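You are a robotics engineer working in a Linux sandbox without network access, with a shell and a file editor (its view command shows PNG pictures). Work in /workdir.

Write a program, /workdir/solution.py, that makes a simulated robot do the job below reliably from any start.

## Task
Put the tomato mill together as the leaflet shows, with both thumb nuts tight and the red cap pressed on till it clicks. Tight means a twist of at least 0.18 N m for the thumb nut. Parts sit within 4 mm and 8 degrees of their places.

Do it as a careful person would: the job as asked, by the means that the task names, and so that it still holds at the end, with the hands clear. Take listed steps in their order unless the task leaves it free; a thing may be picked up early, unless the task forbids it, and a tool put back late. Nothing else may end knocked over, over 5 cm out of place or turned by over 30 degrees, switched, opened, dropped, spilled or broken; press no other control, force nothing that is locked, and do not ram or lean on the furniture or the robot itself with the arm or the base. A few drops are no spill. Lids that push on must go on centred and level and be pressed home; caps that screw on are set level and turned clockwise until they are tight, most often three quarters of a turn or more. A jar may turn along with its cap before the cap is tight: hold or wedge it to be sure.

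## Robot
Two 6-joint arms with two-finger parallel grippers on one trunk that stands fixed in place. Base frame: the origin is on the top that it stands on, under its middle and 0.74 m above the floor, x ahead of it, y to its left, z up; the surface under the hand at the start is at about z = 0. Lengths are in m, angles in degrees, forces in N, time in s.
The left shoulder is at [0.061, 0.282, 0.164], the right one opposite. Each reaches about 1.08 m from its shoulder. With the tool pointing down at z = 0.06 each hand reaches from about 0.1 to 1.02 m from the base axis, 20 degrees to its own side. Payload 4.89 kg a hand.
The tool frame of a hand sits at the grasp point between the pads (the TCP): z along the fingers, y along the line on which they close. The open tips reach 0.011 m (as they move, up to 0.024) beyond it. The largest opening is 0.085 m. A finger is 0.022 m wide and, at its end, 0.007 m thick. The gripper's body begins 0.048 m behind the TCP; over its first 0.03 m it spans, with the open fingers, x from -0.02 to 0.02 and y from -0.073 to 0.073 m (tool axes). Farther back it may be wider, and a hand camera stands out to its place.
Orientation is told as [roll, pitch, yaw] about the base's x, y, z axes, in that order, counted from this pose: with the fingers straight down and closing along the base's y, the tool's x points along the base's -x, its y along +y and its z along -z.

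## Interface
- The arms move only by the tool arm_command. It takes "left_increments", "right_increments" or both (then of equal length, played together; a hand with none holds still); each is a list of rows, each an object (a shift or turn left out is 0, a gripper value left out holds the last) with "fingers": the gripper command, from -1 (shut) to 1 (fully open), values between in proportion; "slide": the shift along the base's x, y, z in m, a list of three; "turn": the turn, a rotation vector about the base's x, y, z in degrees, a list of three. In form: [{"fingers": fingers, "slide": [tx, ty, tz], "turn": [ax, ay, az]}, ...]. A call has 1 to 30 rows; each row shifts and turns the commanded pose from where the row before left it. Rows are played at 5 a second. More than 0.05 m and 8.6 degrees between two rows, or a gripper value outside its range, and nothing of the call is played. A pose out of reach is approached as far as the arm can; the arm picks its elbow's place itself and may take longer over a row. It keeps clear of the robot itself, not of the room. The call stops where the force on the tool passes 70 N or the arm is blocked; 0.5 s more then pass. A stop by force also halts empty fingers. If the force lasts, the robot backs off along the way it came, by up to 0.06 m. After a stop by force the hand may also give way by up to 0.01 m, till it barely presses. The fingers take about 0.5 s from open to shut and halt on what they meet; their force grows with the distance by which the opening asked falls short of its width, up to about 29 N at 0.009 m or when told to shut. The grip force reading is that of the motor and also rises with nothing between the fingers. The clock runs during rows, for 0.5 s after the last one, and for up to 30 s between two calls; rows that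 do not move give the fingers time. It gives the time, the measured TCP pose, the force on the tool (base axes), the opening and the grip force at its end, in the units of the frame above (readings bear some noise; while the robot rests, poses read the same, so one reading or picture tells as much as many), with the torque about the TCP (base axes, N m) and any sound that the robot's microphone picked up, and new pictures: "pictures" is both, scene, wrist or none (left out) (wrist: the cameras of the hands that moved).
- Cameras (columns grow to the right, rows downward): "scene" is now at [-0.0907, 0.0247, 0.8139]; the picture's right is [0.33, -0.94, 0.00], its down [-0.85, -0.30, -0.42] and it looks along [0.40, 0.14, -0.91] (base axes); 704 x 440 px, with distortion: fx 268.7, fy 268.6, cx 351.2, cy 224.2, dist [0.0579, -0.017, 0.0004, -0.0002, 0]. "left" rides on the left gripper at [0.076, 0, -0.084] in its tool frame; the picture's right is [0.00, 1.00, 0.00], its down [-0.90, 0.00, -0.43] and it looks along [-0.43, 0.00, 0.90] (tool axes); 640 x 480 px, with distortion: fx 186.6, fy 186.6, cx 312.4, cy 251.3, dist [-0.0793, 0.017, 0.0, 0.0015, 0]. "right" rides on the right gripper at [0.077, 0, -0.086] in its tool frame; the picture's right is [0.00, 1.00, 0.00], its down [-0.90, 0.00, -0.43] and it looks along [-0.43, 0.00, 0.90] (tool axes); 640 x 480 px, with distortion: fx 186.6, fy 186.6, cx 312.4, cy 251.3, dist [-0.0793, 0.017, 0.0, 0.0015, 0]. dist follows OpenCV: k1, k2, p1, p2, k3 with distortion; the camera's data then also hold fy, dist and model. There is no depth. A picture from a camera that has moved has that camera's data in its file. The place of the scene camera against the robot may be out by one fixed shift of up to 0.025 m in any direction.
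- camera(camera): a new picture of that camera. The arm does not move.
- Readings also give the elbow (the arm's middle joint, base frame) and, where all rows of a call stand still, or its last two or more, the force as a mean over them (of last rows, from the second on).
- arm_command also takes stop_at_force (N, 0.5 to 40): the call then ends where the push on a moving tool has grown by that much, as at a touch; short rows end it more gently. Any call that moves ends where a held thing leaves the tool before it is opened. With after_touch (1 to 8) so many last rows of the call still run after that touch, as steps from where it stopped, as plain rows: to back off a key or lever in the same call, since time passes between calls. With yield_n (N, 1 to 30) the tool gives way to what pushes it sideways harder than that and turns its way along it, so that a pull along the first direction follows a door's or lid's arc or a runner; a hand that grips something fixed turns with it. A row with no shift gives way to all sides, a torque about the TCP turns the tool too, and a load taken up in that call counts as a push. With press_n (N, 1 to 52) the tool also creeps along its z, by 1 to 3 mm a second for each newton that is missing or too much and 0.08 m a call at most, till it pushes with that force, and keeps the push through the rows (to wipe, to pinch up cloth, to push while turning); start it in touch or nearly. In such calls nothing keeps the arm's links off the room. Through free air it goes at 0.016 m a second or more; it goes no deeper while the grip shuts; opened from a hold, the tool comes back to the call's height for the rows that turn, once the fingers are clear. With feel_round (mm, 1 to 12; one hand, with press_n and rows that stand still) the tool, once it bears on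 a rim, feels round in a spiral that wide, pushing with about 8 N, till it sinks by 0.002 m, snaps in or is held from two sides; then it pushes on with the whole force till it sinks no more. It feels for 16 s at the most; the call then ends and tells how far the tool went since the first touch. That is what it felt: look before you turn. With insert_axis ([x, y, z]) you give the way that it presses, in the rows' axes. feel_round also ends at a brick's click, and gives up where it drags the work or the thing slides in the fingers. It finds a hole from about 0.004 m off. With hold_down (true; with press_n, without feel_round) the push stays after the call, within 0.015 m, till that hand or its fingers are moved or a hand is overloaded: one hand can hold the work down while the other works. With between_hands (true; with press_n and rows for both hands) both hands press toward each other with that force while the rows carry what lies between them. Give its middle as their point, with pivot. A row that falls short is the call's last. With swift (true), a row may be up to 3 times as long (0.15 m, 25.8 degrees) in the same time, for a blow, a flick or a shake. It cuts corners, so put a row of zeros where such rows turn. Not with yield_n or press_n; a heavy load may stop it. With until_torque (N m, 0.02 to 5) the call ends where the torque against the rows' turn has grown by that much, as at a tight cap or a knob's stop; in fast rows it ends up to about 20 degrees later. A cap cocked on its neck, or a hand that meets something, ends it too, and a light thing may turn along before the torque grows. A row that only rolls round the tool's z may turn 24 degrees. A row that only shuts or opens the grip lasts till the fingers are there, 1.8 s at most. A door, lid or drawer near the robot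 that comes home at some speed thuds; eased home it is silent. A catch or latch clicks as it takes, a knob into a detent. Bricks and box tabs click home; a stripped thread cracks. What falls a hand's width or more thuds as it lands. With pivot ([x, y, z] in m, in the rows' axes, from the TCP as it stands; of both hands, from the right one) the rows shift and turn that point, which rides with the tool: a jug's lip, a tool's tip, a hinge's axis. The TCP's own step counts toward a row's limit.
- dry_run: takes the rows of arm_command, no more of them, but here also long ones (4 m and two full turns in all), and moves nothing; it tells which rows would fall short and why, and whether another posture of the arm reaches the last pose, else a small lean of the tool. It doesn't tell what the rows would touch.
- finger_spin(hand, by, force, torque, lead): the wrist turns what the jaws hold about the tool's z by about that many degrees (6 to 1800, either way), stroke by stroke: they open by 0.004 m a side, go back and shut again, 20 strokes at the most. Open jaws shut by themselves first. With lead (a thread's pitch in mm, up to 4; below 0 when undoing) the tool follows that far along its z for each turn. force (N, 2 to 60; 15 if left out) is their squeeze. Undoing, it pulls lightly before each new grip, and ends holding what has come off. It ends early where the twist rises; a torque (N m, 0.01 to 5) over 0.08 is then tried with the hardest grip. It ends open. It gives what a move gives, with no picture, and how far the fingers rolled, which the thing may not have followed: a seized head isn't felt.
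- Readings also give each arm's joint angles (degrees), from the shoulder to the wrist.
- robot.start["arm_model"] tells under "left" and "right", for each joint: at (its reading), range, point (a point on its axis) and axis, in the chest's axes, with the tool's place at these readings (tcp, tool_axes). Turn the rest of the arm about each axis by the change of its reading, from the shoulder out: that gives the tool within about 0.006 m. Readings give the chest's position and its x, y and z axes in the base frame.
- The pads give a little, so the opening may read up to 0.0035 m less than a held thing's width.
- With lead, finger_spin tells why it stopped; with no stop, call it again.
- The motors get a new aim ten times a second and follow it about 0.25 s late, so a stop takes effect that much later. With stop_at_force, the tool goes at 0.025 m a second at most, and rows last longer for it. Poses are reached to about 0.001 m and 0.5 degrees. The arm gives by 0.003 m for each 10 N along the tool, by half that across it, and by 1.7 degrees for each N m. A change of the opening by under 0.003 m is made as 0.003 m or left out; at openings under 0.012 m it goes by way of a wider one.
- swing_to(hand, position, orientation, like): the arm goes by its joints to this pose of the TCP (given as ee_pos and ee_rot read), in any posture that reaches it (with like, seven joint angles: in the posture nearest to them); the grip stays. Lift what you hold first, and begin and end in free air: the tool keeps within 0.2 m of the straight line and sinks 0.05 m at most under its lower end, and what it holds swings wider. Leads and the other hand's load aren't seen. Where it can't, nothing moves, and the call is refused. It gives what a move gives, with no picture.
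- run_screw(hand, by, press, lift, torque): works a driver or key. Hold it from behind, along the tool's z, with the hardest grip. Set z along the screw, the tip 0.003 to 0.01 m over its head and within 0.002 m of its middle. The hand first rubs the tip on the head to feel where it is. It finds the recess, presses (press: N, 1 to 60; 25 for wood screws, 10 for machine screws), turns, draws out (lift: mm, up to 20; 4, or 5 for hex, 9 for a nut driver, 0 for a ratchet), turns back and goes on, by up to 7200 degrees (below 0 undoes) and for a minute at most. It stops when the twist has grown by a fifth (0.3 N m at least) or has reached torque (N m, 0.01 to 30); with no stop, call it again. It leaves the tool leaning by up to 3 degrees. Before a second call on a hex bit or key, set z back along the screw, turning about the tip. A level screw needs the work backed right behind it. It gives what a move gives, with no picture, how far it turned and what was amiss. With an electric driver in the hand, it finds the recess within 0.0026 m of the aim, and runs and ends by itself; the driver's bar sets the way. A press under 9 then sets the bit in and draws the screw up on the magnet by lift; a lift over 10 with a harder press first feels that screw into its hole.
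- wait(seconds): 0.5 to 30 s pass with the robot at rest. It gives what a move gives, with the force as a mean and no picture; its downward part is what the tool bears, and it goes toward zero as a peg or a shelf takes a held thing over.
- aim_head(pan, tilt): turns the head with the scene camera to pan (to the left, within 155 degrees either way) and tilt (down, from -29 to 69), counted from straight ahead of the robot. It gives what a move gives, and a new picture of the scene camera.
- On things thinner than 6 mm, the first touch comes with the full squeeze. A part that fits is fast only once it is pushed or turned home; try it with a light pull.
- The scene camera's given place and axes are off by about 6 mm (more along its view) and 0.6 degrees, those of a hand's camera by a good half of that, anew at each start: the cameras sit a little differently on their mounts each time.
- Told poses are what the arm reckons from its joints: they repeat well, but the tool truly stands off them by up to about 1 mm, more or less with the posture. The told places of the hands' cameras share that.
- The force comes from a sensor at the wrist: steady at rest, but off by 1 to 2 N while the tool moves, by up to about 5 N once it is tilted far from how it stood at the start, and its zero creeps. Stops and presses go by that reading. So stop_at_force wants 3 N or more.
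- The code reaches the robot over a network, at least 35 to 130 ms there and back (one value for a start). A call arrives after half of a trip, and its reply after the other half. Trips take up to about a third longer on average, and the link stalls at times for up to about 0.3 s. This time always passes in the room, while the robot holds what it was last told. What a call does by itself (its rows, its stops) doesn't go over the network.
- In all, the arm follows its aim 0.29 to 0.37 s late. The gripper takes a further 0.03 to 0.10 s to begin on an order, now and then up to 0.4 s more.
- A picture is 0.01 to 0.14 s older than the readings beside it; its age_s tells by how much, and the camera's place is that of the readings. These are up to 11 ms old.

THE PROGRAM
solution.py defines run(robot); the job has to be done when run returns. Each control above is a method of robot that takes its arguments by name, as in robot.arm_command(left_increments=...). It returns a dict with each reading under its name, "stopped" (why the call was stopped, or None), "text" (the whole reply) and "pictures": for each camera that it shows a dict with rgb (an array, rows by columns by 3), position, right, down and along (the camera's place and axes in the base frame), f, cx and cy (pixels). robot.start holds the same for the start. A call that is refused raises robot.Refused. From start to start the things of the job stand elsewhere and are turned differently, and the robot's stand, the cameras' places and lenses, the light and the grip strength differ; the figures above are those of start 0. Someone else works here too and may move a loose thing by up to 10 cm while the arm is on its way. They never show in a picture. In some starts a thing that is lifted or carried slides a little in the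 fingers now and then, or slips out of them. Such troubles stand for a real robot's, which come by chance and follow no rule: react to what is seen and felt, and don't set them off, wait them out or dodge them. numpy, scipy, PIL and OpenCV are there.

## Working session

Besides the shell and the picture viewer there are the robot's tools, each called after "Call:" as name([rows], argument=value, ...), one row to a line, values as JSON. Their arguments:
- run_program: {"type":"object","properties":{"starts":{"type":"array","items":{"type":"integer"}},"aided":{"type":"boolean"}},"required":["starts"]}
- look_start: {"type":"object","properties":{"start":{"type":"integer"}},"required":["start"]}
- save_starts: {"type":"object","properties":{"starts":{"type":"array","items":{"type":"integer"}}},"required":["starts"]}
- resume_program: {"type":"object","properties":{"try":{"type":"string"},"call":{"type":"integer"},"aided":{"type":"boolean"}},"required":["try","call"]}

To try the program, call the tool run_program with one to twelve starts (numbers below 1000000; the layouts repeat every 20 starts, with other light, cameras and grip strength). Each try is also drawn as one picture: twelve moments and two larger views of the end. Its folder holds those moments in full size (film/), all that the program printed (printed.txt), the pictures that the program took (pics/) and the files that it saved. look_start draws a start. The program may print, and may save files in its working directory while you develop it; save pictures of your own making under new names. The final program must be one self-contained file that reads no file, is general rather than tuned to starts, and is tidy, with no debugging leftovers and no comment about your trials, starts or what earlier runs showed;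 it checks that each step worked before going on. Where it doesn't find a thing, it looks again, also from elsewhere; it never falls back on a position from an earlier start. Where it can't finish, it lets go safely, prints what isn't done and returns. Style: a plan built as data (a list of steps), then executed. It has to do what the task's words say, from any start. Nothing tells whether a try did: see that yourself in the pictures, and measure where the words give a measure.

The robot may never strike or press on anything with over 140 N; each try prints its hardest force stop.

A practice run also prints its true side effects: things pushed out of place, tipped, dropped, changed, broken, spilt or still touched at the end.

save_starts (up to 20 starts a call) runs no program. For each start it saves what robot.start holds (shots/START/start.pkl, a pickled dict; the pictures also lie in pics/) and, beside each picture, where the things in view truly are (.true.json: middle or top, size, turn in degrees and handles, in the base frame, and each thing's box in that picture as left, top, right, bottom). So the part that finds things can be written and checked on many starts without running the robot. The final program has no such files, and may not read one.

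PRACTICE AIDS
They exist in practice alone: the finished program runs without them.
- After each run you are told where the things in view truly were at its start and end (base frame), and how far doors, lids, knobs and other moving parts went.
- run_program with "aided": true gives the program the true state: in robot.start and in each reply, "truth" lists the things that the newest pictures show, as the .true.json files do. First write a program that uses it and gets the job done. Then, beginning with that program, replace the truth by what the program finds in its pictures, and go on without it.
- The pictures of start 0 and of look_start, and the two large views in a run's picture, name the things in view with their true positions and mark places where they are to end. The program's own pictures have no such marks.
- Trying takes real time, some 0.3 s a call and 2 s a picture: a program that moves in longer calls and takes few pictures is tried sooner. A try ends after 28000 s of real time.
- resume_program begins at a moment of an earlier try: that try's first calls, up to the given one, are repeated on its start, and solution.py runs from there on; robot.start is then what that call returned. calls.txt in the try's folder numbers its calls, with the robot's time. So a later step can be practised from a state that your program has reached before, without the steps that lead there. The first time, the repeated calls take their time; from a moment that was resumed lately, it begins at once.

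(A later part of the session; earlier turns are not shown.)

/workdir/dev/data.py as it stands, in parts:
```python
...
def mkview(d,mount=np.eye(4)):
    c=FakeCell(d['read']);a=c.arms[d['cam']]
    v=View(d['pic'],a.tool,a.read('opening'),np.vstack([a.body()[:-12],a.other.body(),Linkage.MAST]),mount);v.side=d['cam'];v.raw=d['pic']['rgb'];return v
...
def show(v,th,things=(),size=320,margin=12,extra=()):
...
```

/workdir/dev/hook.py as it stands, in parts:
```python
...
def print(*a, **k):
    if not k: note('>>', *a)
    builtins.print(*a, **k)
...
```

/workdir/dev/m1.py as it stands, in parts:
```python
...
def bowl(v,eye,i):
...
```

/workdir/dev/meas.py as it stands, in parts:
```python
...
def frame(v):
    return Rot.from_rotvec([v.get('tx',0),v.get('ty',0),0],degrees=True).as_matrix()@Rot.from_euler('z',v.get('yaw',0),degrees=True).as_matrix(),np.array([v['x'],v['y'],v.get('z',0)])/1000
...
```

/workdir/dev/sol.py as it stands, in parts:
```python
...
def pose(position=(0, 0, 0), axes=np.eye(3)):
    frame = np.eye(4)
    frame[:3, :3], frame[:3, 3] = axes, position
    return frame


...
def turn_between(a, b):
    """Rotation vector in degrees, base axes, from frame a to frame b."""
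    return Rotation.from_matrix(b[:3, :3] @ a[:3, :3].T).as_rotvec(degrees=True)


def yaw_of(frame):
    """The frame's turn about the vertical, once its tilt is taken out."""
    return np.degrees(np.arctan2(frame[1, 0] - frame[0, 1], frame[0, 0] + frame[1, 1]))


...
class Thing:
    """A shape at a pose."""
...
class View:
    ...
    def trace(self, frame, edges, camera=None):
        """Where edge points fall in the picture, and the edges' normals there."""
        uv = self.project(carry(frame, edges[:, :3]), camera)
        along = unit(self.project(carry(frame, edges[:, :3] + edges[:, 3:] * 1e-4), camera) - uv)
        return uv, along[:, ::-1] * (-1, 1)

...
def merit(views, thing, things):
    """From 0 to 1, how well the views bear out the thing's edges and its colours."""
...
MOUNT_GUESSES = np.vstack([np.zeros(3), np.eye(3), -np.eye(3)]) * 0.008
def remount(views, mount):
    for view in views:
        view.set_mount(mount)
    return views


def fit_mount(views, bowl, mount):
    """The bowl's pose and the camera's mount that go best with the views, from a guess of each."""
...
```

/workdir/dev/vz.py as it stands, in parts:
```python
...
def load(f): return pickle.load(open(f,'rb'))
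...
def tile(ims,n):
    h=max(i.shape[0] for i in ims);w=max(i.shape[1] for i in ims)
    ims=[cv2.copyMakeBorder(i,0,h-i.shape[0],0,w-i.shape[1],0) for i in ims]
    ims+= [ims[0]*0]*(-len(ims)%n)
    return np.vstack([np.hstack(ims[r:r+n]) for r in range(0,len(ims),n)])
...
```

Call:
run_program(starts=[90,91,92,93,94,95,96,97,98,99,100,101], aided=true)

```text
start 90: the program ran to its end; ended at 874 s after 370 calls; force stops 0; side effects: none; picture: runs/029_start90/film.png
truly, at the start (base frame, m): sieve plate middle [0.112, 0.14, 0.01], turned -25.0 degrees; mill paddle middle [0.369, 0.168, 0.051], turned 97.0 degrees; coil spring middle [0.207, 0.254, 0.016], turned 124.0 degrees; mill bridge middle [0.314, -0.226, 0.016], turned 4.0 degrees; mill crank middle [0.112, -0.267, 0.023], turned -97.0 degrees; thumb nut middle [0.468, -0.224, 0.008], turned 12.0 degrees; thumb nut middle [0.354, -0.301, 0.008], turned 35.0 degrees; crank cap middle [0.349, 0.306, 0.009], turned -25.0 degrees; leaflet middle [0.632, -0.172, 0.133], turned -90.0 degrees; mill bowl middle [0.29, -0.05, 0.077], turned -90.0 degrees; paddle holder middle [0.368, 0.202, 0.014], turned -80.0 degrees; bridge holder middle [0.314, -0.226, 0.006], turned -86.0 degrees
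truly, at the end (base frame, m): sieve plate middle [0.112, 0.14, 0.01], turned -25.0 degrees; mill paddle middle [0.368, 0.166, 0.051], turned 101.0 degrees; coil spring middle [0.521, 0.24, 0.016], turned 50.0 degrees; mill bridge middle [0.314, -0.226, 0.016], turned 4.0 degrees; mill crank middle [0.257, -0.37, 0.023], turned 60.0 degrees; thumb nut middle [0.359, -0.36, 0.008], turned -81.0 degrees; thumb nut middle [0.355, 0.352, 0.012], turned -75.0 degrees; crank cap middle [0.48, 0.4, 0.009], turned 28.0 degrees; bridge holder middle [0.314, -0.226, 0.006], turned -86.0 degrees; leaflet middle [0.629, -0.199, 0.133], turned -87.0 degrees; mill bowl middle [0.29, -0.05, 0.077], turned -90.0 degrees

start 91: the program ran to its end; ended at 952 s after 395 calls; force stops 0; side effects: none; picture: runs/029_start91/film.png
truly, at the start (base frame, m): sieve plate middle [0.154, 0.271, 0.01], turned -163.0 degrees; mill paddle middle [0.507, 0.425, 0.044], turned -101.0 degrees; coil spring middle [0.361, 0.53, 0.016], turned -89.0 degrees; mill bridge middle [0.277, -0.031, 0.016], turned -5.0 degrees; mill crank middle [0.493, 0.082, 0.023], turned 9.0 degrees; thumb nut middle [0.45, -0.163, 0.008], turned 148.0 degrees; thumb nut middle [0.341, -0.133, 0.008], turned 35.0 degrees; crank cap middle [0.243, 0.447, 0.009], turned -142.0 degrees; paddle holder middle [0.404, 0.379, 0.014], turned -114.0 degrees
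truly, at the end (base frame, m): mill paddle middle [0.206, -0.211, 0.044], turned -178.0 degrees; mill bridge middle [0.277, -0.031, 0.016], turned -5.0 degrees; mill crank middle [0.462, -0.288, 0.023], turned 119.0 degrees; thumb nut middle [0.45, -0.163, 0.008], turned 148.0 degrees; thumb nut middle [0.198, -0.36, 0.008], turned -54.0 degrees; crank cap middle [0.519, -0.079, 0.009], turned 12.0 degrees; bridge holder middle [0.277, -0.031, 0.006], turned -95.0 degrees; mill bowl middle [0.344, 0.148, 0.077], turned -92.0 degrees
Trouble in 'again first nut': the first nut is not where it was.

start 92: the program ran to its end; ended at 646 s after 277 calls; force stops 0; side effects: none; picture: runs/029_start92/film.png
truly, at the start (base frame, m): sieve plate middle [0.101, 0.208, 0.01], turned -70.0 degrees; mill paddle middle [0.357, 0.372, 0.044], turned 91.0 degrees; coil spring middle [0.193, 0.087, 0.016], turned 75.0 degrees; mill bridge middle [0.391, -0.182, 0.016], turned 0.0 degrees; mill crank middle [0.229, -0.281, 0.023], turned -48.0 degrees; thumb nut middle [0.483, -0.245, 0.008], turned -107.0 degrees; thumb nut middle [0.555, -0.033, 0.008], turned 49.0 degrees; crank cap middle [0.489, 0.104, 0.009], turned 72.0 degrees; paddle holder middle [0.435, 0.205, 0.014], turned -90.0 degrees; leaflet middle [0.698, -0.118, 0.133], turned -90.0 degrees; mill bowl middle [0.34, 0.0, 0.077], turned -90.0 degrees; bridge holder middle [0.391, -0.182, 0.006], turned -90.0 degrees
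truly, at the end (base frame, m): sieve plate middle [0.101, 0.208, 0.01], turned -70.0 degrees; mill paddle middle [0.211, -0.328, 0.044], turned -148.0 degrees; coil spring middle [0.28, 0.239, 0.016], turned -120.0 degrees; mill bridge middle [0.39, -0.181, 0.016], turned -1.0 degrees; mill crank middle [0.39, -0.415, 0.023], turned -30.0 degrees; thumb nut middle [0.368, 0.319, 0.012], turned 95.0 degrees; thumb nut middle [0.478, -0.322, 0.008], turned 21.0 degrees; crank cap middle [0.52, -0.4, 0.009], turned -58.0 degrees; bridge holder middle [0.391, -0.181, 0.006], turned -90.0 degrees; mill bowl middle [0.34, 0.0, 0.077], turned -90.0 degrees
Trouble in 'again crank': it slipped out of the fingers.

start 93: the program crashed; ended at 105 s after 51 calls; force stops 0; side effects: none; picture: runs/029_start93/film.png
truly, at the start (base frame, m): sieve plate middle [0.135, 0.246, 0.01], turned -91.0 degrees; mill paddle middle [0.38, 0.235, 0.044], turned -52.0 degrees; coil spring middle [0.16, 0.105, 0.016], turned -15.0 degrees; mill bridge middle [0.291, -0.189, 0.016], turned -10.0 degrees; mill crank middle [0.48, -0.019, 0.023], turned -85.0 degrees; thumb nut middle [0.516, -0.183, 0.008], turned 165.0 degrees; thumb nut middle [0.165, -0.278, 0.008], turned 180.0 degrees; crank cap middle [0.469, 0.09, 0.009], turned -155.0 degrees; leaflet middle [0.707, 0.001, 0.133], turned -90.0 degrees; mill bowl middle [0.34, 0.0, 0.077], turned -90.0 degrees; paddle holder middle [0.442, 0.222, 0.014], turned -96.0 degrees; bridge holder middle [0.291, -0.189, 0.006], turned -100.0 degrees
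truly, at the end (base frame, m): sieve plate middle [0.135, 0.246, 0.01], turned -91.0 degrees; mill paddle middle [0.38, 0.235, 0.044], turned -52.0 degrees; coil spring middle [0.16, 0.105, 0.016], turned -15.0 degrees; mill bridge middle [0.291, -0.189, 0.016], turned -10.0 degrees; mill crank middle [0.48, -0.019, 0.023], turned -85.0 degrees; thumb nut middle [0.516, -0.183, 0.008], turned 165.0 degrees; thumb nut middle [0.165, -0.278, 0.008], turned 180.0 degrees; crank cap middle [0.469, 0.09, 0.009], turned -155.0 degrees; mill bowl middle [0.34, 0.0, 0.077], turned -90.0 degrees; bridge holder middle [0.291, -0.189, 0.006], turned -100.0 degrees; paddle holder middle [0.442, 0.222, 0.014], turned -96.0 degrees; leaflet middle [0.707, 0.001, 0.133], turned -90.0 degrees
Trouble in 'look over the table': the pictures of the bowl do not agree.
Trouble in 'look over the table': the pictures of the bowl do not agree.
Trouble in 'look over the table': the pictures of the bowl do not agree.
Traceback (most recent call last):
  File "solution.py", line 1957, in run
    if not carry_out(cell, Step('first ' + part.name, get, part, 2)):
           ~~~~~~~~~^^^^^^^^^^^^^^^^^^^^^^^^^^^^^^^^^^^^^^^^^^^^^^^^
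  File "solution.py", line 1818, in carry_out
    step.action(cell, step.subject)
    ~~~~~~~~~~~^^^^^^^^^^^^^^^^^^^^
  File "solution.py", line 1956, in <lambda>
    get = lambda cell, part: got.append(fetch(cell, part))
                                        ~~~~~^^^^^^^^^^^^
  File "solution.py", line 1537, in fetch
    cell.search(part.name)
    ~~~~~~~~~~~^^^^^^^^^^^
  File "solution.py", line 1917, in search
    _search(cell, name)
    ~~~~~~~^^^^^^^^^^^^
  File "solution.py", line 1887, in g
    r = f(*a, **k)
  File "solution.py", line 1275, in search
    for found in filter(None, self.sightings(name)):
                 ~~~~~~^^^^^^^^^^^^^^^^^^^^^^^^^^^^
  File "solution.py", line 1266, in sightings
    fresh = [place for place in self.likely_places(views, LOOKS[kind])
                                ~~~~~~~~~~~~~~~~~~^^^^^^^^^^^^^^^^^^^^
  File "solution.py", line 1252, in likely_places
    found += patches(views, looks, self.obstacles(), self.things["bowl"].middle, 0.12, IN_MILL)
                                                     ~~~~~~~~~~~^^^^^^^^
KeyError: 'bowl'

start 94: the program ran to its end; ended at 925 s after 385 calls; force stops 0; side effects: none; picture: runs/029_start94/film.png
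truly, at the start (base frame, m): sieve plate middle [0.117, 0.212, 0.01], turned -90.0 degrees; mill paddle middle [0.37, 0.246, 0.059], turned -78.0 degrees; coil spring middle [0.413, 0.099, 0.016], turned -61.0 degrees; mill bridge middle [0.369, -0.188, 0.016], turned -18.0 degrees; mill crank middle [0.094, -0.274, 0.023], turned 73.0 degrees; thumb nut middle [0.384, -0.329, 0.008], turned -163.0 degrees; thumb nut middle [0.315, -0.28, 0.008], turned 76.0 degrees; crank cap middle [0.252, 0.314, 0.009], turned 52.0 degrees; leaflet middle [0.606, 0.025, 0.133], turned -88.0 degrees; mill bowl middle [0.29, 0.0, 0.077], turned -90.0 degrees; paddle holder middle [0.37, 0.246, 0.014], turned -78.0 degrees
truly, at the end (base frame, m): sieve plate middle [0.117, 0.212, 0.01], turned -90.0 degrees; mill paddle middle [0.47, 0.4, 0.044], turned 61.0 degrees; coil spring middle [0.2, -0.321, 0.016], turned -166.0 degrees; mill bridge middle [0.37, -0.188, 0.016], turned -18.0 degrees; mill crank middle [0.522, -0.37, 0.023], turned 83.0 degrees; thumb nut middle [0.384, -0.329, 0.008], turned -163.0 degrees; thumb nut middle [0.28, -0.4, 0.008], turned 78.0 degrees; crank cap middle [0.479, -0.401, 0.009], turned 23.0 degrees; paddle holder middle [0.369, 0.246, 0.014], turned -77.0 degrees; leaflet middle [0.606, 0.025, 0.133], turned -88.0 degrees; mill bowl middle [0.29, 0.0, 0.077], turned -90.0 degrees
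Trouble in 'first crank': the crank is not where it was.
Trouble in 'first crank': the crank is not between the fingers.

start 95: the program ran to its end; ended at 1015 s after 429 calls; force stops 0; side effects: none; picture: runs/029_start95/film.png
truly, at the start (base frame, m): sieve plate middle [0.068, 0.179, 0.01], turned 52.0 degrees; mill paddle middle [0.418, 0.165, 0.052], turned 81.0 degrees; coil spring middle [0.306, 0.31, 0.016], turned -111.0 degrees; mill bridge middle [0.388, -0.265, 0.016], turned -15.0 degrees; mill crank middle [0.302, -0.422, 0.023], turned -134.0 degrees; thumb nut middle [0.416, -0.019, 0.008], turned -74.0 degrees; thumb nut middle [0.219, -0.24, 0.008], turned -9.0 degrees; crank cap middle [0.222, 0.152, 0.009], turned 124.0 degrees; leaflet middle [0.604, 0.069, 0.133], turned -89.0 degrees; paddle holder middle [0.368, 0.175, 0.014], turned -98.0 degrees; mill bowl middle [0.29, -0.05, 0.077], turned -90.0 degrees; bridge holder middle [0.388, -0.265, 0.006], turned -105.0 degrees
truly, at the end (base frame, m): sieve plate middle [0.068, 0.179, 0.01], turned 52.0 degrees; mill paddle middle [0.418, 0.165, 0.052], turned 81.0 degrees; coil spring middle [0.401, 0.32, 0.016], turned 29.0 degrees; mill bridge middle [0.388, -0.265, 0.016], turned -15.0 degrees; mill crank middle [0.257, -0.37, 0.023], turned 60.0 degrees; thumb nut middle [0.48, 0.399, 0.008], turned -11.0 degrees; thumb nut middle [0.24, 0.281, 0.008], turned 102.0 degrees; crank cap middle [0.2, 0.12, 0.009], turned -75.0 degrees; paddle holder middle [0.368, 0.175, 0.014], turned -98.0 degrees; leaflet middle [0.604, 0.069, 0.133], turned -89.0 degrees

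start 96: the program ran to its end; ended at 1165 s after 479 calls; force stops 0; side effects: none; picture: runs/029_start96/film.png
truly, at the start (base frame, m): sieve plate middle [0.192, 0.381, 0.01], turned -93.0 degrees; mill paddle middle [0.457, 0.292, 0.044], turned 162.0 degrees; coil spring middle [0.148, 0.193, 0.016], turned -131.0 degrees; mill bridge middle [0.319, -0.076, 0.016], turned -14.0 degrees; mill crank middle [0.217, -0.298, 0.023], turned -99.0 degrees; thumb nut middle [0.433, -0.214, 0.008], turned 91.0 degrees; thumb nut middle [0.265, -0.195, 0.008], turned 168.0 degrees; crank cap middle [0.337, 0.458, 0.009], turned 43.0 degrees; leaflet middle [0.639, 0.058, 0.133], turned -90.0 degrees; paddle holder middle [0.387, 0.298, 0.014], turned -130.0 degrees; mill bowl middle [0.34, 0.1, 0.077], turned -90.0 degrees; bridge holder middle [0.319, -0.076, 0.006], turned -104.0 degrees
truly, at the end (base frame, m): mill paddle middle [0.459, 0.292, 0.044], turned 161.0 degrees; coil spring middle [0.36, -0.359, 0.016], turned -39.0 degrees; mill bridge middle [0.319, -0.076, 0.016], turned -14.0 degrees; mill crank middle [0.223, -0.212, 0.023], turned 120.0 degrees; thumb nut middle [0.433, -0.214, 0.008], turned 91.0 degrees; thumb nut middle [0.258, 0.014, 0.008], turned 17.0 degrees; crank cap middle [0.519, 0.399, 0.009], turned 27.0 degrees; paddle holder middle [0.387, 0.298, 0.014], turned -130.0 degrees; leaflet middle [0.639, 0.058, 0.133], turned -90.0 degrees; mill bowl middle [0.323, 0.089, 0.083], turned -97.0 degrees
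Trouble in 'again first nut': the first nut is not where it was.
Trouble in 'again first nut': the fingers met something at the first nut.
Trouble in 'again first nut': the first nut is not to be found.
Trouble in 'again first nut': the first nut is not to be found.

start 97: the program ran to its end; ended at 1008 s after 412 calls; force stops 0; side effects: none; picture: runs/029_start97/film.png
truly, at the start (base frame, m): sieve plate middle [0.339, 0.241, 0.01], turned 62.0 degrees; mill paddle middle [0.542, 0.318, 0.044], turned -85.0 degrees; coil spring middle [0.244, 0.404, 0.016], turned -104.0 degrees; mill bridge middle [0.399, -0.229, 0.016], turned -32.0 degrees; mill crank middle [0.487, -0.068, 0.023], turned 120.0 degrees; thumb nut middle [0.124, -0.079, 0.008], turned -113.0 degrees; thumb nut middle [0.184, -0.284, 0.008], turned -138.0 degrees; crank cap middle [0.464, 0.422, 0.009], turned -131.0 degrees; paddle holder middle [0.484, 0.196, 0.014], turned -77.0 degrees; mill bowl middle [0.34, 0.0, 0.077], turned -90.0 degrees; leaflet middle [0.679, -0.007, 0.133], turned -94.0 degrees; bridge holder middle [0.399, -0.229, 0.006], turned -122.0 degrees
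truly, at the end (base frame, m): sieve plate middle [0.338, 0.241, 0.01], turned 62.0 degrees; mill paddle middle [0.542, 0.318, 0.044], turned -85.0 degrees; coil spring middle [0.32, 0.399, 0.016], turned 108.0 degrees; mill bridge middle [0.399, -0.229, 0.016], turned -32.0 degrees; mill crank middle [0.343, -0.37, 0.023], turned 120.0 degrees; thumb nut middle [0.197, 0.162, 0.008], turned -84.0 degrees; crank cap middle [0.291, 0.024, 0.011], turned -80.0 degrees; mill bowl middle [0.34, 0.0, 0.077], turned -90.0 degrees; paddle holder middle [0.484, 0.196, 0.014], turned -77.0 degrees; bridge holder middle [0.399, -0.229, 0.006], turned -122.0 degrees; leaflet middle [0.679, -0.007, 0.133], turned -94.0 degrees
Trouble in 'again cap': no hand can take the cap.
Trouble in 'again cap': no hand can take the cap.
Trouble in 'again cap': no hand can take the cap.
Trouble in 'again cap': no hand can take the cap.
Trouble in 'again second nut': no hand can take the second nut.
Trouble in 'again second nut': no hand can take the second nut.
Trouble in 'again second nut': no hand can take the second nut.
Trouble in 'again second nut': no hand can take the second nut.

start 98: the program ran to its end; ended at 1256 s after 528 calls; force stops 0; side effects: none; picture: runs/029_start98/film.png
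truly, at the start (base frame, m): sieve plate middle [0.23, 0.223, 0.01], turned 15.0 degrees; mill paddle middle [0.477, 0.316, 0.044], turned 173.0 degrees; coil spring middle [0.339, 0.334, 0.016], turned -69.0 degrees; mill bridge middle [0.344, -0.188, 0.016], turned 12.0 degrees; mill crank middle [0.274, -0.347, 0.023], turned 100.0 degrees; thumb nut middle [0.157, -0.249, 0.008], turned -1.0 degrees; thumb nut middle [0.356, -0.283, 0.008], turned 131.0 degrees; crank cap middle [0.492, 0.114, 0.009], turned -5.0 degrees; leaflet middle [0.664, -0.11, 0.133], turned -77.0 degrees; paddle holder middle [0.435, 0.205, 0.014], turned -90.0 degrees; mill bowl middle [0.34, 0.0, 0.077], turned -90.0 degrees; bridge holder middle [0.344, -0.188, 0.006], turned -78.0 degrees
truly, at the end (base frame, m): 
Trouble in 'again spring': no hand can take the spring.
Trouble in 'again spring': no hand can take the spring.
Trouble in 'first first nut': the first nut is not where it was.
Trouble in 'again first nut': the first nut is not where it was.
Trouble in 'again cap': the right arm was stopped on its way.
Trouble in 'again cap': the right arm was stopped on its way.
Trouble in 'again cap': the right arm was stopped on its way.
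Trouble in 'again cap': the right arm was stopped on its way.

start 99: the program ran to its end; ended at 1229 s after 493 calls; force stops 0; side effects: none; picture: runs/029_start99/film.png
truly, at the start (base frame, m): sieve plate middle [0.18, 0.208, 0.01], turned -102.0 degrees; mill paddle middle [0.381, 0.172, 0.051], turned 145.0 degrees; coil spring middle [0.114, 0.074, 0.016], turned 10.0 degrees; mill bridge middle [0.365, -0.235, 0.016], turned 2.0 degrees; mill crank middle [0.204, -0.479, 0.023], turned 37.0 degrees; thumb nut middle [0.133, -0.198, 0.008], turned 145.0 degrees; thumb nut middle [0.069, -0.276, 0.008], turned -17.0 degrees; crank cap middle [0.378, 0.301, 0.009], turned -21.0 degrees; leaflet middle [0.605, 0.04, 0.133], turned -89.0 degrees; mill bowl middle [0.24, -0.05, 0.077], turned -90.0 degrees; bridge holder middle [0.365, -0.235, 0.006], turned -88.0 degrees
truly, at the end (base frame, m): sieve plate middle [0.18, 0.208, 0.01], turned -102.0 degrees; mill paddle middle [0.382, 0.171, 0.05], turned 144.0 degrees; coil spring middle [0.48, 0.4, 0.016], turned 45.0 degrees; mill bridge middle [0.365, -0.235, 0.016], turned 2.0 degrees; mill crank middle [0.274, 0.399, 0.023], turned -1.0 degrees; thumb nut middle [0.385, 0.23, 0.012], turned -50.0 degrees; thumb nut middle [0.069, -0.276, 0.008], turned -17.0 degrees; crank cap middle [0.378, 0.301, 0.009], turned -21.0 degrees; paddle holder middle [0.338, 0.192, 0.014], turned -92.0 degrees; mill bowl middle [0.24, -0.05, 0.077], turned -90.0 degrees
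Trouble in 'first first nut': the first nut is not where it was.
Trouble in 'again first nut': no hand can take the first nut.
Trouble in 'again first nut': no hand can take the first nut.
Trouble in 'again first nut': no hand can take the first nut.
Trouble in 'again first nut': no hand can take the first nut.
Trouble in 'again crank': no hand can take the crank.

start 100: the program ran to its end; ended at 900 s after 377 calls; force stops 0; side effects: none; picture: runs/029_start100/film.png
truly, at the start (base frame, m): sieve plate middle [0.117, 0.209, 0.01], turned 178.0 degrees; mill paddle middle [0.369, 0.238, 0.059], turned -82.0 degrees; coil spring middle [0.233, 0.428, 0.016], turned -149.0 degrees; mill bridge middle [0.192, -0.157, 0.016], turned -14.0 degrees; mill crank middle [0.243, -0.306, 0.023], turned 23.0 degrees; thumb nut middle [0.381, -0.189, 0.008], turned -105.0 degrees; thumb nut middle [0.388, -0.343, 0.008], turned 178.0 degrees; crank cap middle [0.587, 0.223, 0.009], turned -54.0 degrees; leaflet middle [0.587, -0.029, 0.133], turned -87.0 degrees; paddle holder middle [0.369, 0.238, 0.014], turned -82.0 degrees; mill bowl middle [0.29, 0.05, 0.077], turned -90.0 degrees
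truly, at the end (base frame, m): sieve plate middle [0.117, 0.209, 0.01], turned 178.0 degrees; mill paddle middle [0.212, -0.36, 0.044], turned -119.0 degrees; mill bridge middle [0.192, -0.157, 0.016], turned -14.0 degrees; mill crank middle [0.262, 0.371, 0.023], turned -120.0 degrees; thumb nut middle [0.395, -0.196, 0.008], turned -136.0 degrees; thumb nut middle [0.388, -0.343, 0.008], turned 178.0 degrees; crank cap middle [0.399, 0.399, 0.009], turned 138.0 degrees; bridge holder middle [0.192, -0.157, 0.006], turned -104.0 degrees; mill bowl middle [0.29, 0.05, 0.077], turned -90.0 degrees

start 101: the program ran to its end; ended at 808 s after 359 calls; force stops 0; side effects: none; picture: runs/029_start101/film.png
truly, at the start (base frame, m): sieve plate middle [0.247, 0.406, 0.01], turned 25.0 degrees; mill paddle middle [0.497, 0.349, 0.044], turned 106.0 degrees; coil spring middle [0.204, 0.14, 0.016], turned 150.0 degrees; mill bridge middle [0.348, -0.13, 0.016], turned 4.0 degrees; mill crank middle [0.561, 0.075, 0.023], turned -114.0 degrees; thumb nut middle [0.329, -0.26, 0.008], turned 114.0 degrees; thumb nut middle [0.562, -0.046, 0.008], turned -57.0 degrees; crank cap middle [0.311, 0.223, 0.009], turned 117.0 degrees; leaflet middle [0.71, 0.036, 0.133], turned -90.0 degrees; mill bowl middle [0.34, 0.05, 0.077], turned -90.0 degrees; paddle holder middle [0.473, 0.254, 0.014], turned -77.0 degrees; bridge holder middle [0.348, -0.13, 0.006], turned -86.0 degrees
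truly, at the end (base frame, m): sieve plate middle [0.247, 0.406, 0.01], turned 25.0 degrees; mill paddle middle [0.497, 0.349, 0.044], turned 106.0 degrees; coil spring middle [0.361, 0.32, 0.016], turned 165.0 degrees; mill bridge middle [0.348, -0.13, 0.016], turned 4.0 degrees; mill crank middle [0.405, -0.322, 0.023], turned 178.0 degrees; thumb nut middle [0.278, -0.282, 0.008], turned -165.0 degrees; thumb nut middle [0.522, 0.12, 0.008], turned -117.0 degrees; crank cap middle [0.484, -0.136, 0.011], turned -40.0 degrees; paddle holder middle [0.473, 0.254, 0.014], turned -77.0 degrees; mill bowl middle [0.34, 0.05, 0.077], turned -90.0 degrees; leaflet middle [0.71, 0.036, 0.133], turned -90.0 degrees; bridge holder middle [0.348, -0.13, 0.006], turned -86.0 degrees
Trouble in 'again crank': it slipped out of the fingers.
Trouble in 'again cap': no hand can take the cap.
Trouble in 'again cap': no hand can take the cap.
Trouble in 'again cap': no hand can take the cap.
Trouble in 'again cap': no hand can take the cap.
Trouble in 'first second nut': the second nut is not where it was.
```

```bash
cd /workdir; for r in runs/029_*; do echo "$r: $(grep -E '=== (RESULT|DROP)' $r/trace.txt | awk '/DROPPED/{t=substr($NF,3)} /RESULT/{printf "%s %s %ds, ", $(NF-2), $(NF-1), substr($NF,3)-t}')"; done; cat > dev/tr.sh <<'E'
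#!/bin/bash
grep -vE "touch|^\s+\[[0-9]+ t=[0-9]+\] *$" /workdir/runs/$1*/trace.txt | sed -E 's/ +/ /g; s/array//g; s/([0-9])\.[0-9]+([] ,])/\1\2/g' | cut -c1-${W:-170}
E
chmod +x dev/tr.sh; dev/tr.sh 029_start96 | sed -n '/DROPPED first nut/,/RESULT first nut/p'
```

```text
runs/029_start100: spring True 91s, nut True 46s, crank True 244s, cap True 189s, paddle True 59s, 
runs/029_start101: spring True 96s, nut True 51s, crank True 215s, cap False 133s, nut True 45s, 
runs/029_start90: spring True 126s, nut True 45s, crank True 67s, cap True 163s, nut True 208s, 
runs/029_start91: spring True 102s, nut True 273s, crank True 107s, cap True 158s, paddle True 51s, 
runs/029_start92: spring True 102s, nut True 77s, crank True 123s, cap True 44s, paddle True 51s, 
runs/029_start93: 
runs/029_start94: spring True 380s, nut True 44s, cap True 153s, paddle True 49s, 
runs/029_start95: spring True 174s, nut True 125s, crank True 332s, cap True 44s, nut True 45s, 
runs/029_start96: spring True 150s, nut False 526s, crank True 163s, cap True 95s, 
runs/029_start97: spring True 97s, nut True 334s, crank True 51s, cap False 150s, nut False 134s, 
runs/029_start98: spring True 229s, nut True 453s, crank True 187s, cap False 114s, 
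runs/029_start99: spring True 152s, nut False 634s, crank True 192s, 
=== DROPPED first nut t=287
[138] fallen? nut at [273 6 28. ] views 3 -> [277 17 19] yaw -120 tilt 138 m0.14
[145] fallen? nut at [259 15 80. ] views 3 -> [270 23 19] yaw -146 tilt 162 m0.18
[159] fallen? nut at [ 426 -227 12. ] views 3 -> [ 433 -213 0. ] yaw 0 tilt 0 m0.62
[159] search first nut [ 433 -213 0. ] yaw 0 tilt 0 m0.62
 truth [(([ 433., -214., 8.]), 0), (([276., 10., 14.]), 129)]
[159] grasp first nut left (0, 0, 10.5) turn 315 lean 0 cost 2 slant -0 depth 6.0
>> Trouble in 'again first nut': the first nut is not where it was.
[177] fallen? nut at [279 6 12. ] views 3 -> [279 18 19] yaw -123 tilt 137 m0.17
[183] fallen? nut at [528 201 12. ] views 3 -> [521 222 19] yaw -160 tilt 160 m0.02
[197] fallen? nut at [268 18 104. ] views 3 -> [267 27 19] yaw -100 tilt 135 m0.23
[203] fallen? nut at [310 -14 116. ] views 3 -> [279 5 19] yaw 123 tilt 136 m0.41
[216] fallen? nut at [ 750 -356 28. ] views 0 -> None
[216] fallen? nut at [753 540 12. ] views 0 -> None
[216] search first nut [279 5 19] yaw 123 tilt 136 m0.41
 truth [(([ 433., -214., 8.]), 0), (([276., 10., 14.]), 129)]
[216] grasp first nut right (0, 0, 10.5) turn 180 lean 162 cost 30 slant -62 depth 6 FALLEN
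[219] recheck first nut [279 4 19] yaw 123 tilt 136 m0.56
>> Trouble in 'again first nut': the fingers met something at the first nut.
[235] fallen? nut at [258 9 12. ] views 3 -> [256 4 9] yaw 80 tilt 70 m0.16
[241] fallen? nut at [333 153 12. ] views 3 -> [351 183 139] yaw -100 tilt 110 m0.05
[255] fallen? nut at [561 294 12. ] views 3 -> [582 257 12 ] yaw 44 tilt 92 m0.02
[261] fallen? nut at [549 282 28. ] views 3 -> [585 272 21] yaw 138 tilt 56 m0.06
[279] fallen? nut at [435 339 12. ] views 3 -> [452 339 19] yaw -16 tilt 130 m0.11
[279] fallen? nut at [750 423 12. ] views 0 -> None
 truth [(([ 433., -214., 8.]), 0), (([258., 14., 8.]), 180)]
>> Trouble in 'again first nut': the first nut is not to be found.
[295] fallen? nut at [261 9 12. ] views 3 -> [248 -0 9] yaw 60 tilt 70 m0.09
[301] fallen? nut at [438 348 12. ] views 3 -> [462 335 19] yaw 180 tilt 135 m0.10
[309] fallen? nut at [750 717 12. ] views 0 -> None
[309] fallen? nut at [747 276 12. ] views 0 -> None
[320] fallen? nut at [750 570 12. ] views 0 -> None
[326] fallen? nut at [552 285 28. ] views 3 -> [597 295 24. ] yaw 120 tilt 90 m0.04
 truth [(([ 433., -214., 8.]), 0), (([258., 14., 8.]), 180)]
>> Trouble in 'again first nut': the first nut is not to be found.
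=== RESULT first nut False t=813
```

```bash
cd /workdir/dev; cat t_cal.py; ls ../runs/029_start93 | head -70 | tr '\n' ' '; ./tr.sh 029_start93
```

```text
from data import *
from multiprocessing import Pool
np.set_printoptions(precision=1,suppress=True,linewidth=200)
def one(run):
    fs=sorted(glob.glob(f'/workdir/runs/{run}/s0*.pkl'));out=run[-2:]
    for a in (3,9):
        ds=[load(f) for f in fs[a:a+3]];t0=time.time()
        vs=[mkview(d) for d in ds];bowl=Thing('bowl',ds[0]['state']['things']['bowl'][1])
        tr=[fit_mount(vs,bowl,pose(s)) for s in MOUNT_GUESSES];b,m=max(tr,key=lambda t:t[0].merit)
        old=load(fs[12])['state']['arms'][ds[0]['cam']]['mount']
        T=[t for t in ds[0]['truth'] if t['name']=='mill bowl'][0]
        out+=' | %s %s %s d%.1f e%.1f %.0fs'%(' '.join('%.0f'%(t[0].merit*100) for t in tr),m[:3,3]*1000,turn_between(np.eye(4),m),np.linalg.norm((m-old)[:3,3])*1000,np.linalg.norm(b.frame[:2,3]-T['centre'][:2])*1000,time.time()-t0)
    return out
if __name__=='__main__':
    rs=[os.path.basename(p) for a in sys.argv[1:] for p in sorted(glob.glob('/workdir/runs/%s*'%a))]
    with Pool(2) as p:
        for l in p.imap(one,rs): print(l,flush=True)
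calls.txt film film.png log.txt pics printed.txt s0007.pkl s0009.pkl s0011.pkl s0013.pkl s0015.pkl s0017.pkl s0022.pkl s0024.pkl s0026.pkl s0028.pkl s0030.pkl s0032.pkl s0034.pkl s0039.pkl s0041.pkl s0043.pkl s0045.pkl s0047.pkl s0049.pkl s0051.pkl solution.py st0000.pkl st0001.pkl st0002.pkl st0003.pkl st0004.pkl st0005.pkl st0006.pkl st0007.pkl st0008.pkl st0009.pkl st0010.pkl st0011.pkl st0012.pkl st0013.pkl st0014.pkl st0015.pkl st0016.pkl st0017.pkl st0018.pkl st0019.pkl st0020.pkl st0021.pkl st0022.pkl st0023.pkl st0024.pkl st0025.pkl st0026.pkl st0027.pkl st0028.pkl st0029.pkl st0030.pkl st0031.pkl st0032.pkl st0033.pkl st0034.pkl st0035.pkl st0036.pkl st0037.pkl st0038.pkl st0039.pkl st0040.pkl st0041.pkl st0042.pkl >> Trouble in 'look over the table': the pictures of the bowl do not agree.
>> Trouble in 'look over the table': the pictures of the bowl do not agree.
>> Trouble in 'look over the table': the pictures of the bowl do not agree.
 truth [(([160., 105., 16.]), 0)]
```

```bash
cd /workdir/dev; cat > t_cal2.py <<'E'
from data import *
np.set_printoptions(precision=1,suppress=True,linewidth=200)
run=sys.argv[1];ims=[]
for ns in ([13,15,17],[30,32,34]):
    ds=[load(f'/workdir/runs/{run}/s%04d.pkl'%n) for n in ns]
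    vs=[mkview(d) for d in ds];bowl=Thing('bowl',ds[0]['state']['things']['bowl'][1]);print(bowl.frame[:3,3]*1000,yaw_of(bowl.frame),ds[0]['state']['things']['bowl'][2])
    tr=[fit_mount(vs,bowl,pose(s)) for s in MOUNT_GUESSES]
    for b,m in tr: print('%.2f'%b.merit,b.frame[:3,3]*1000,m[:3,3]*1000,turn_between(np.eye(4),m))
    b,m=max(tr,key=lambda t:t[0].merit);remount(vs,m)
    ims+=[show(v,b,size=450) for v in vs]
    print([round(merit([v],b,[]),2) for v in vs])
cv2.imwrite('/workdir/v/a.png',tile(ims,3))
E
python3 t_cal2.py 029_start93
```

```text
[333.5  -7.9   0. ] -89.93058322263747 0.7778663371470304
0.65 [337.2  -3.8   0. ] [ 5.5  0.8 -1.2] [-0.3 -0.  -0.1]
0.62 [335.8  -3.8   0. ] [ 4.5 -1.5 -1.8] [-0.6  0.4  0.2]
0.61 [337.   -4.2   0. ] [1.1 4.  1.5] [-0.7  0.2  0.1]
0.72 [337.3  -2.    0. ] [-5.2  9.5  2.5] [1.2 2.2 1. ]
0.66 [337.3  -2.3   0. ] [-16.    6.8   0.1] [0.6 4.2 2.1]
0.60 [336.7  -5.7   0. ] [ 2.4 -2.7 -2. ] [-0.8  0.4  0.2]
0.70 [337.1  -2.2   0. ] [ 2.9  0.7 -3.1] [-0.8  0.7  0.3]
[np.float64(0.5), np.float64(0.81), np.float64(0.85)]
[348.1   0.1   0. ] -89.91766691120755 0.5388616913572929
0.61 [344.4  -0.2   0. ] [ 1.8  2.2 -0.2] [-0.1  0.1  0. ]
0.68 [342.   -1.4   0. ] [ 7.9  5.4 -3.8] [-0.2 -0.3 -0.2]
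0.60 [345.7  -1.1   0. ] [0.5 5.2 2. ] [-1.   0.3  0.1]
0.65 [343.2   1.1   0. ] [0.2 1.2 0.3] [-0.8  0.6  0.3]
0.62 [343.9   1.8   0. ] [1.5 3.3 0.6] [-0.3  0.  -0.1]
0.58 [344.9  -2.1   0. ] [ 3.2 -0.2 -1. ] [-0.3 -0.  -0.1]
0.60 [344.3  -1.2   0. ] [ 3.   1.5 -0.5] [-0.1  0.  -0. ]
[np.float64(0.71), np.float64(0.72), np.float64(0.62)]
```

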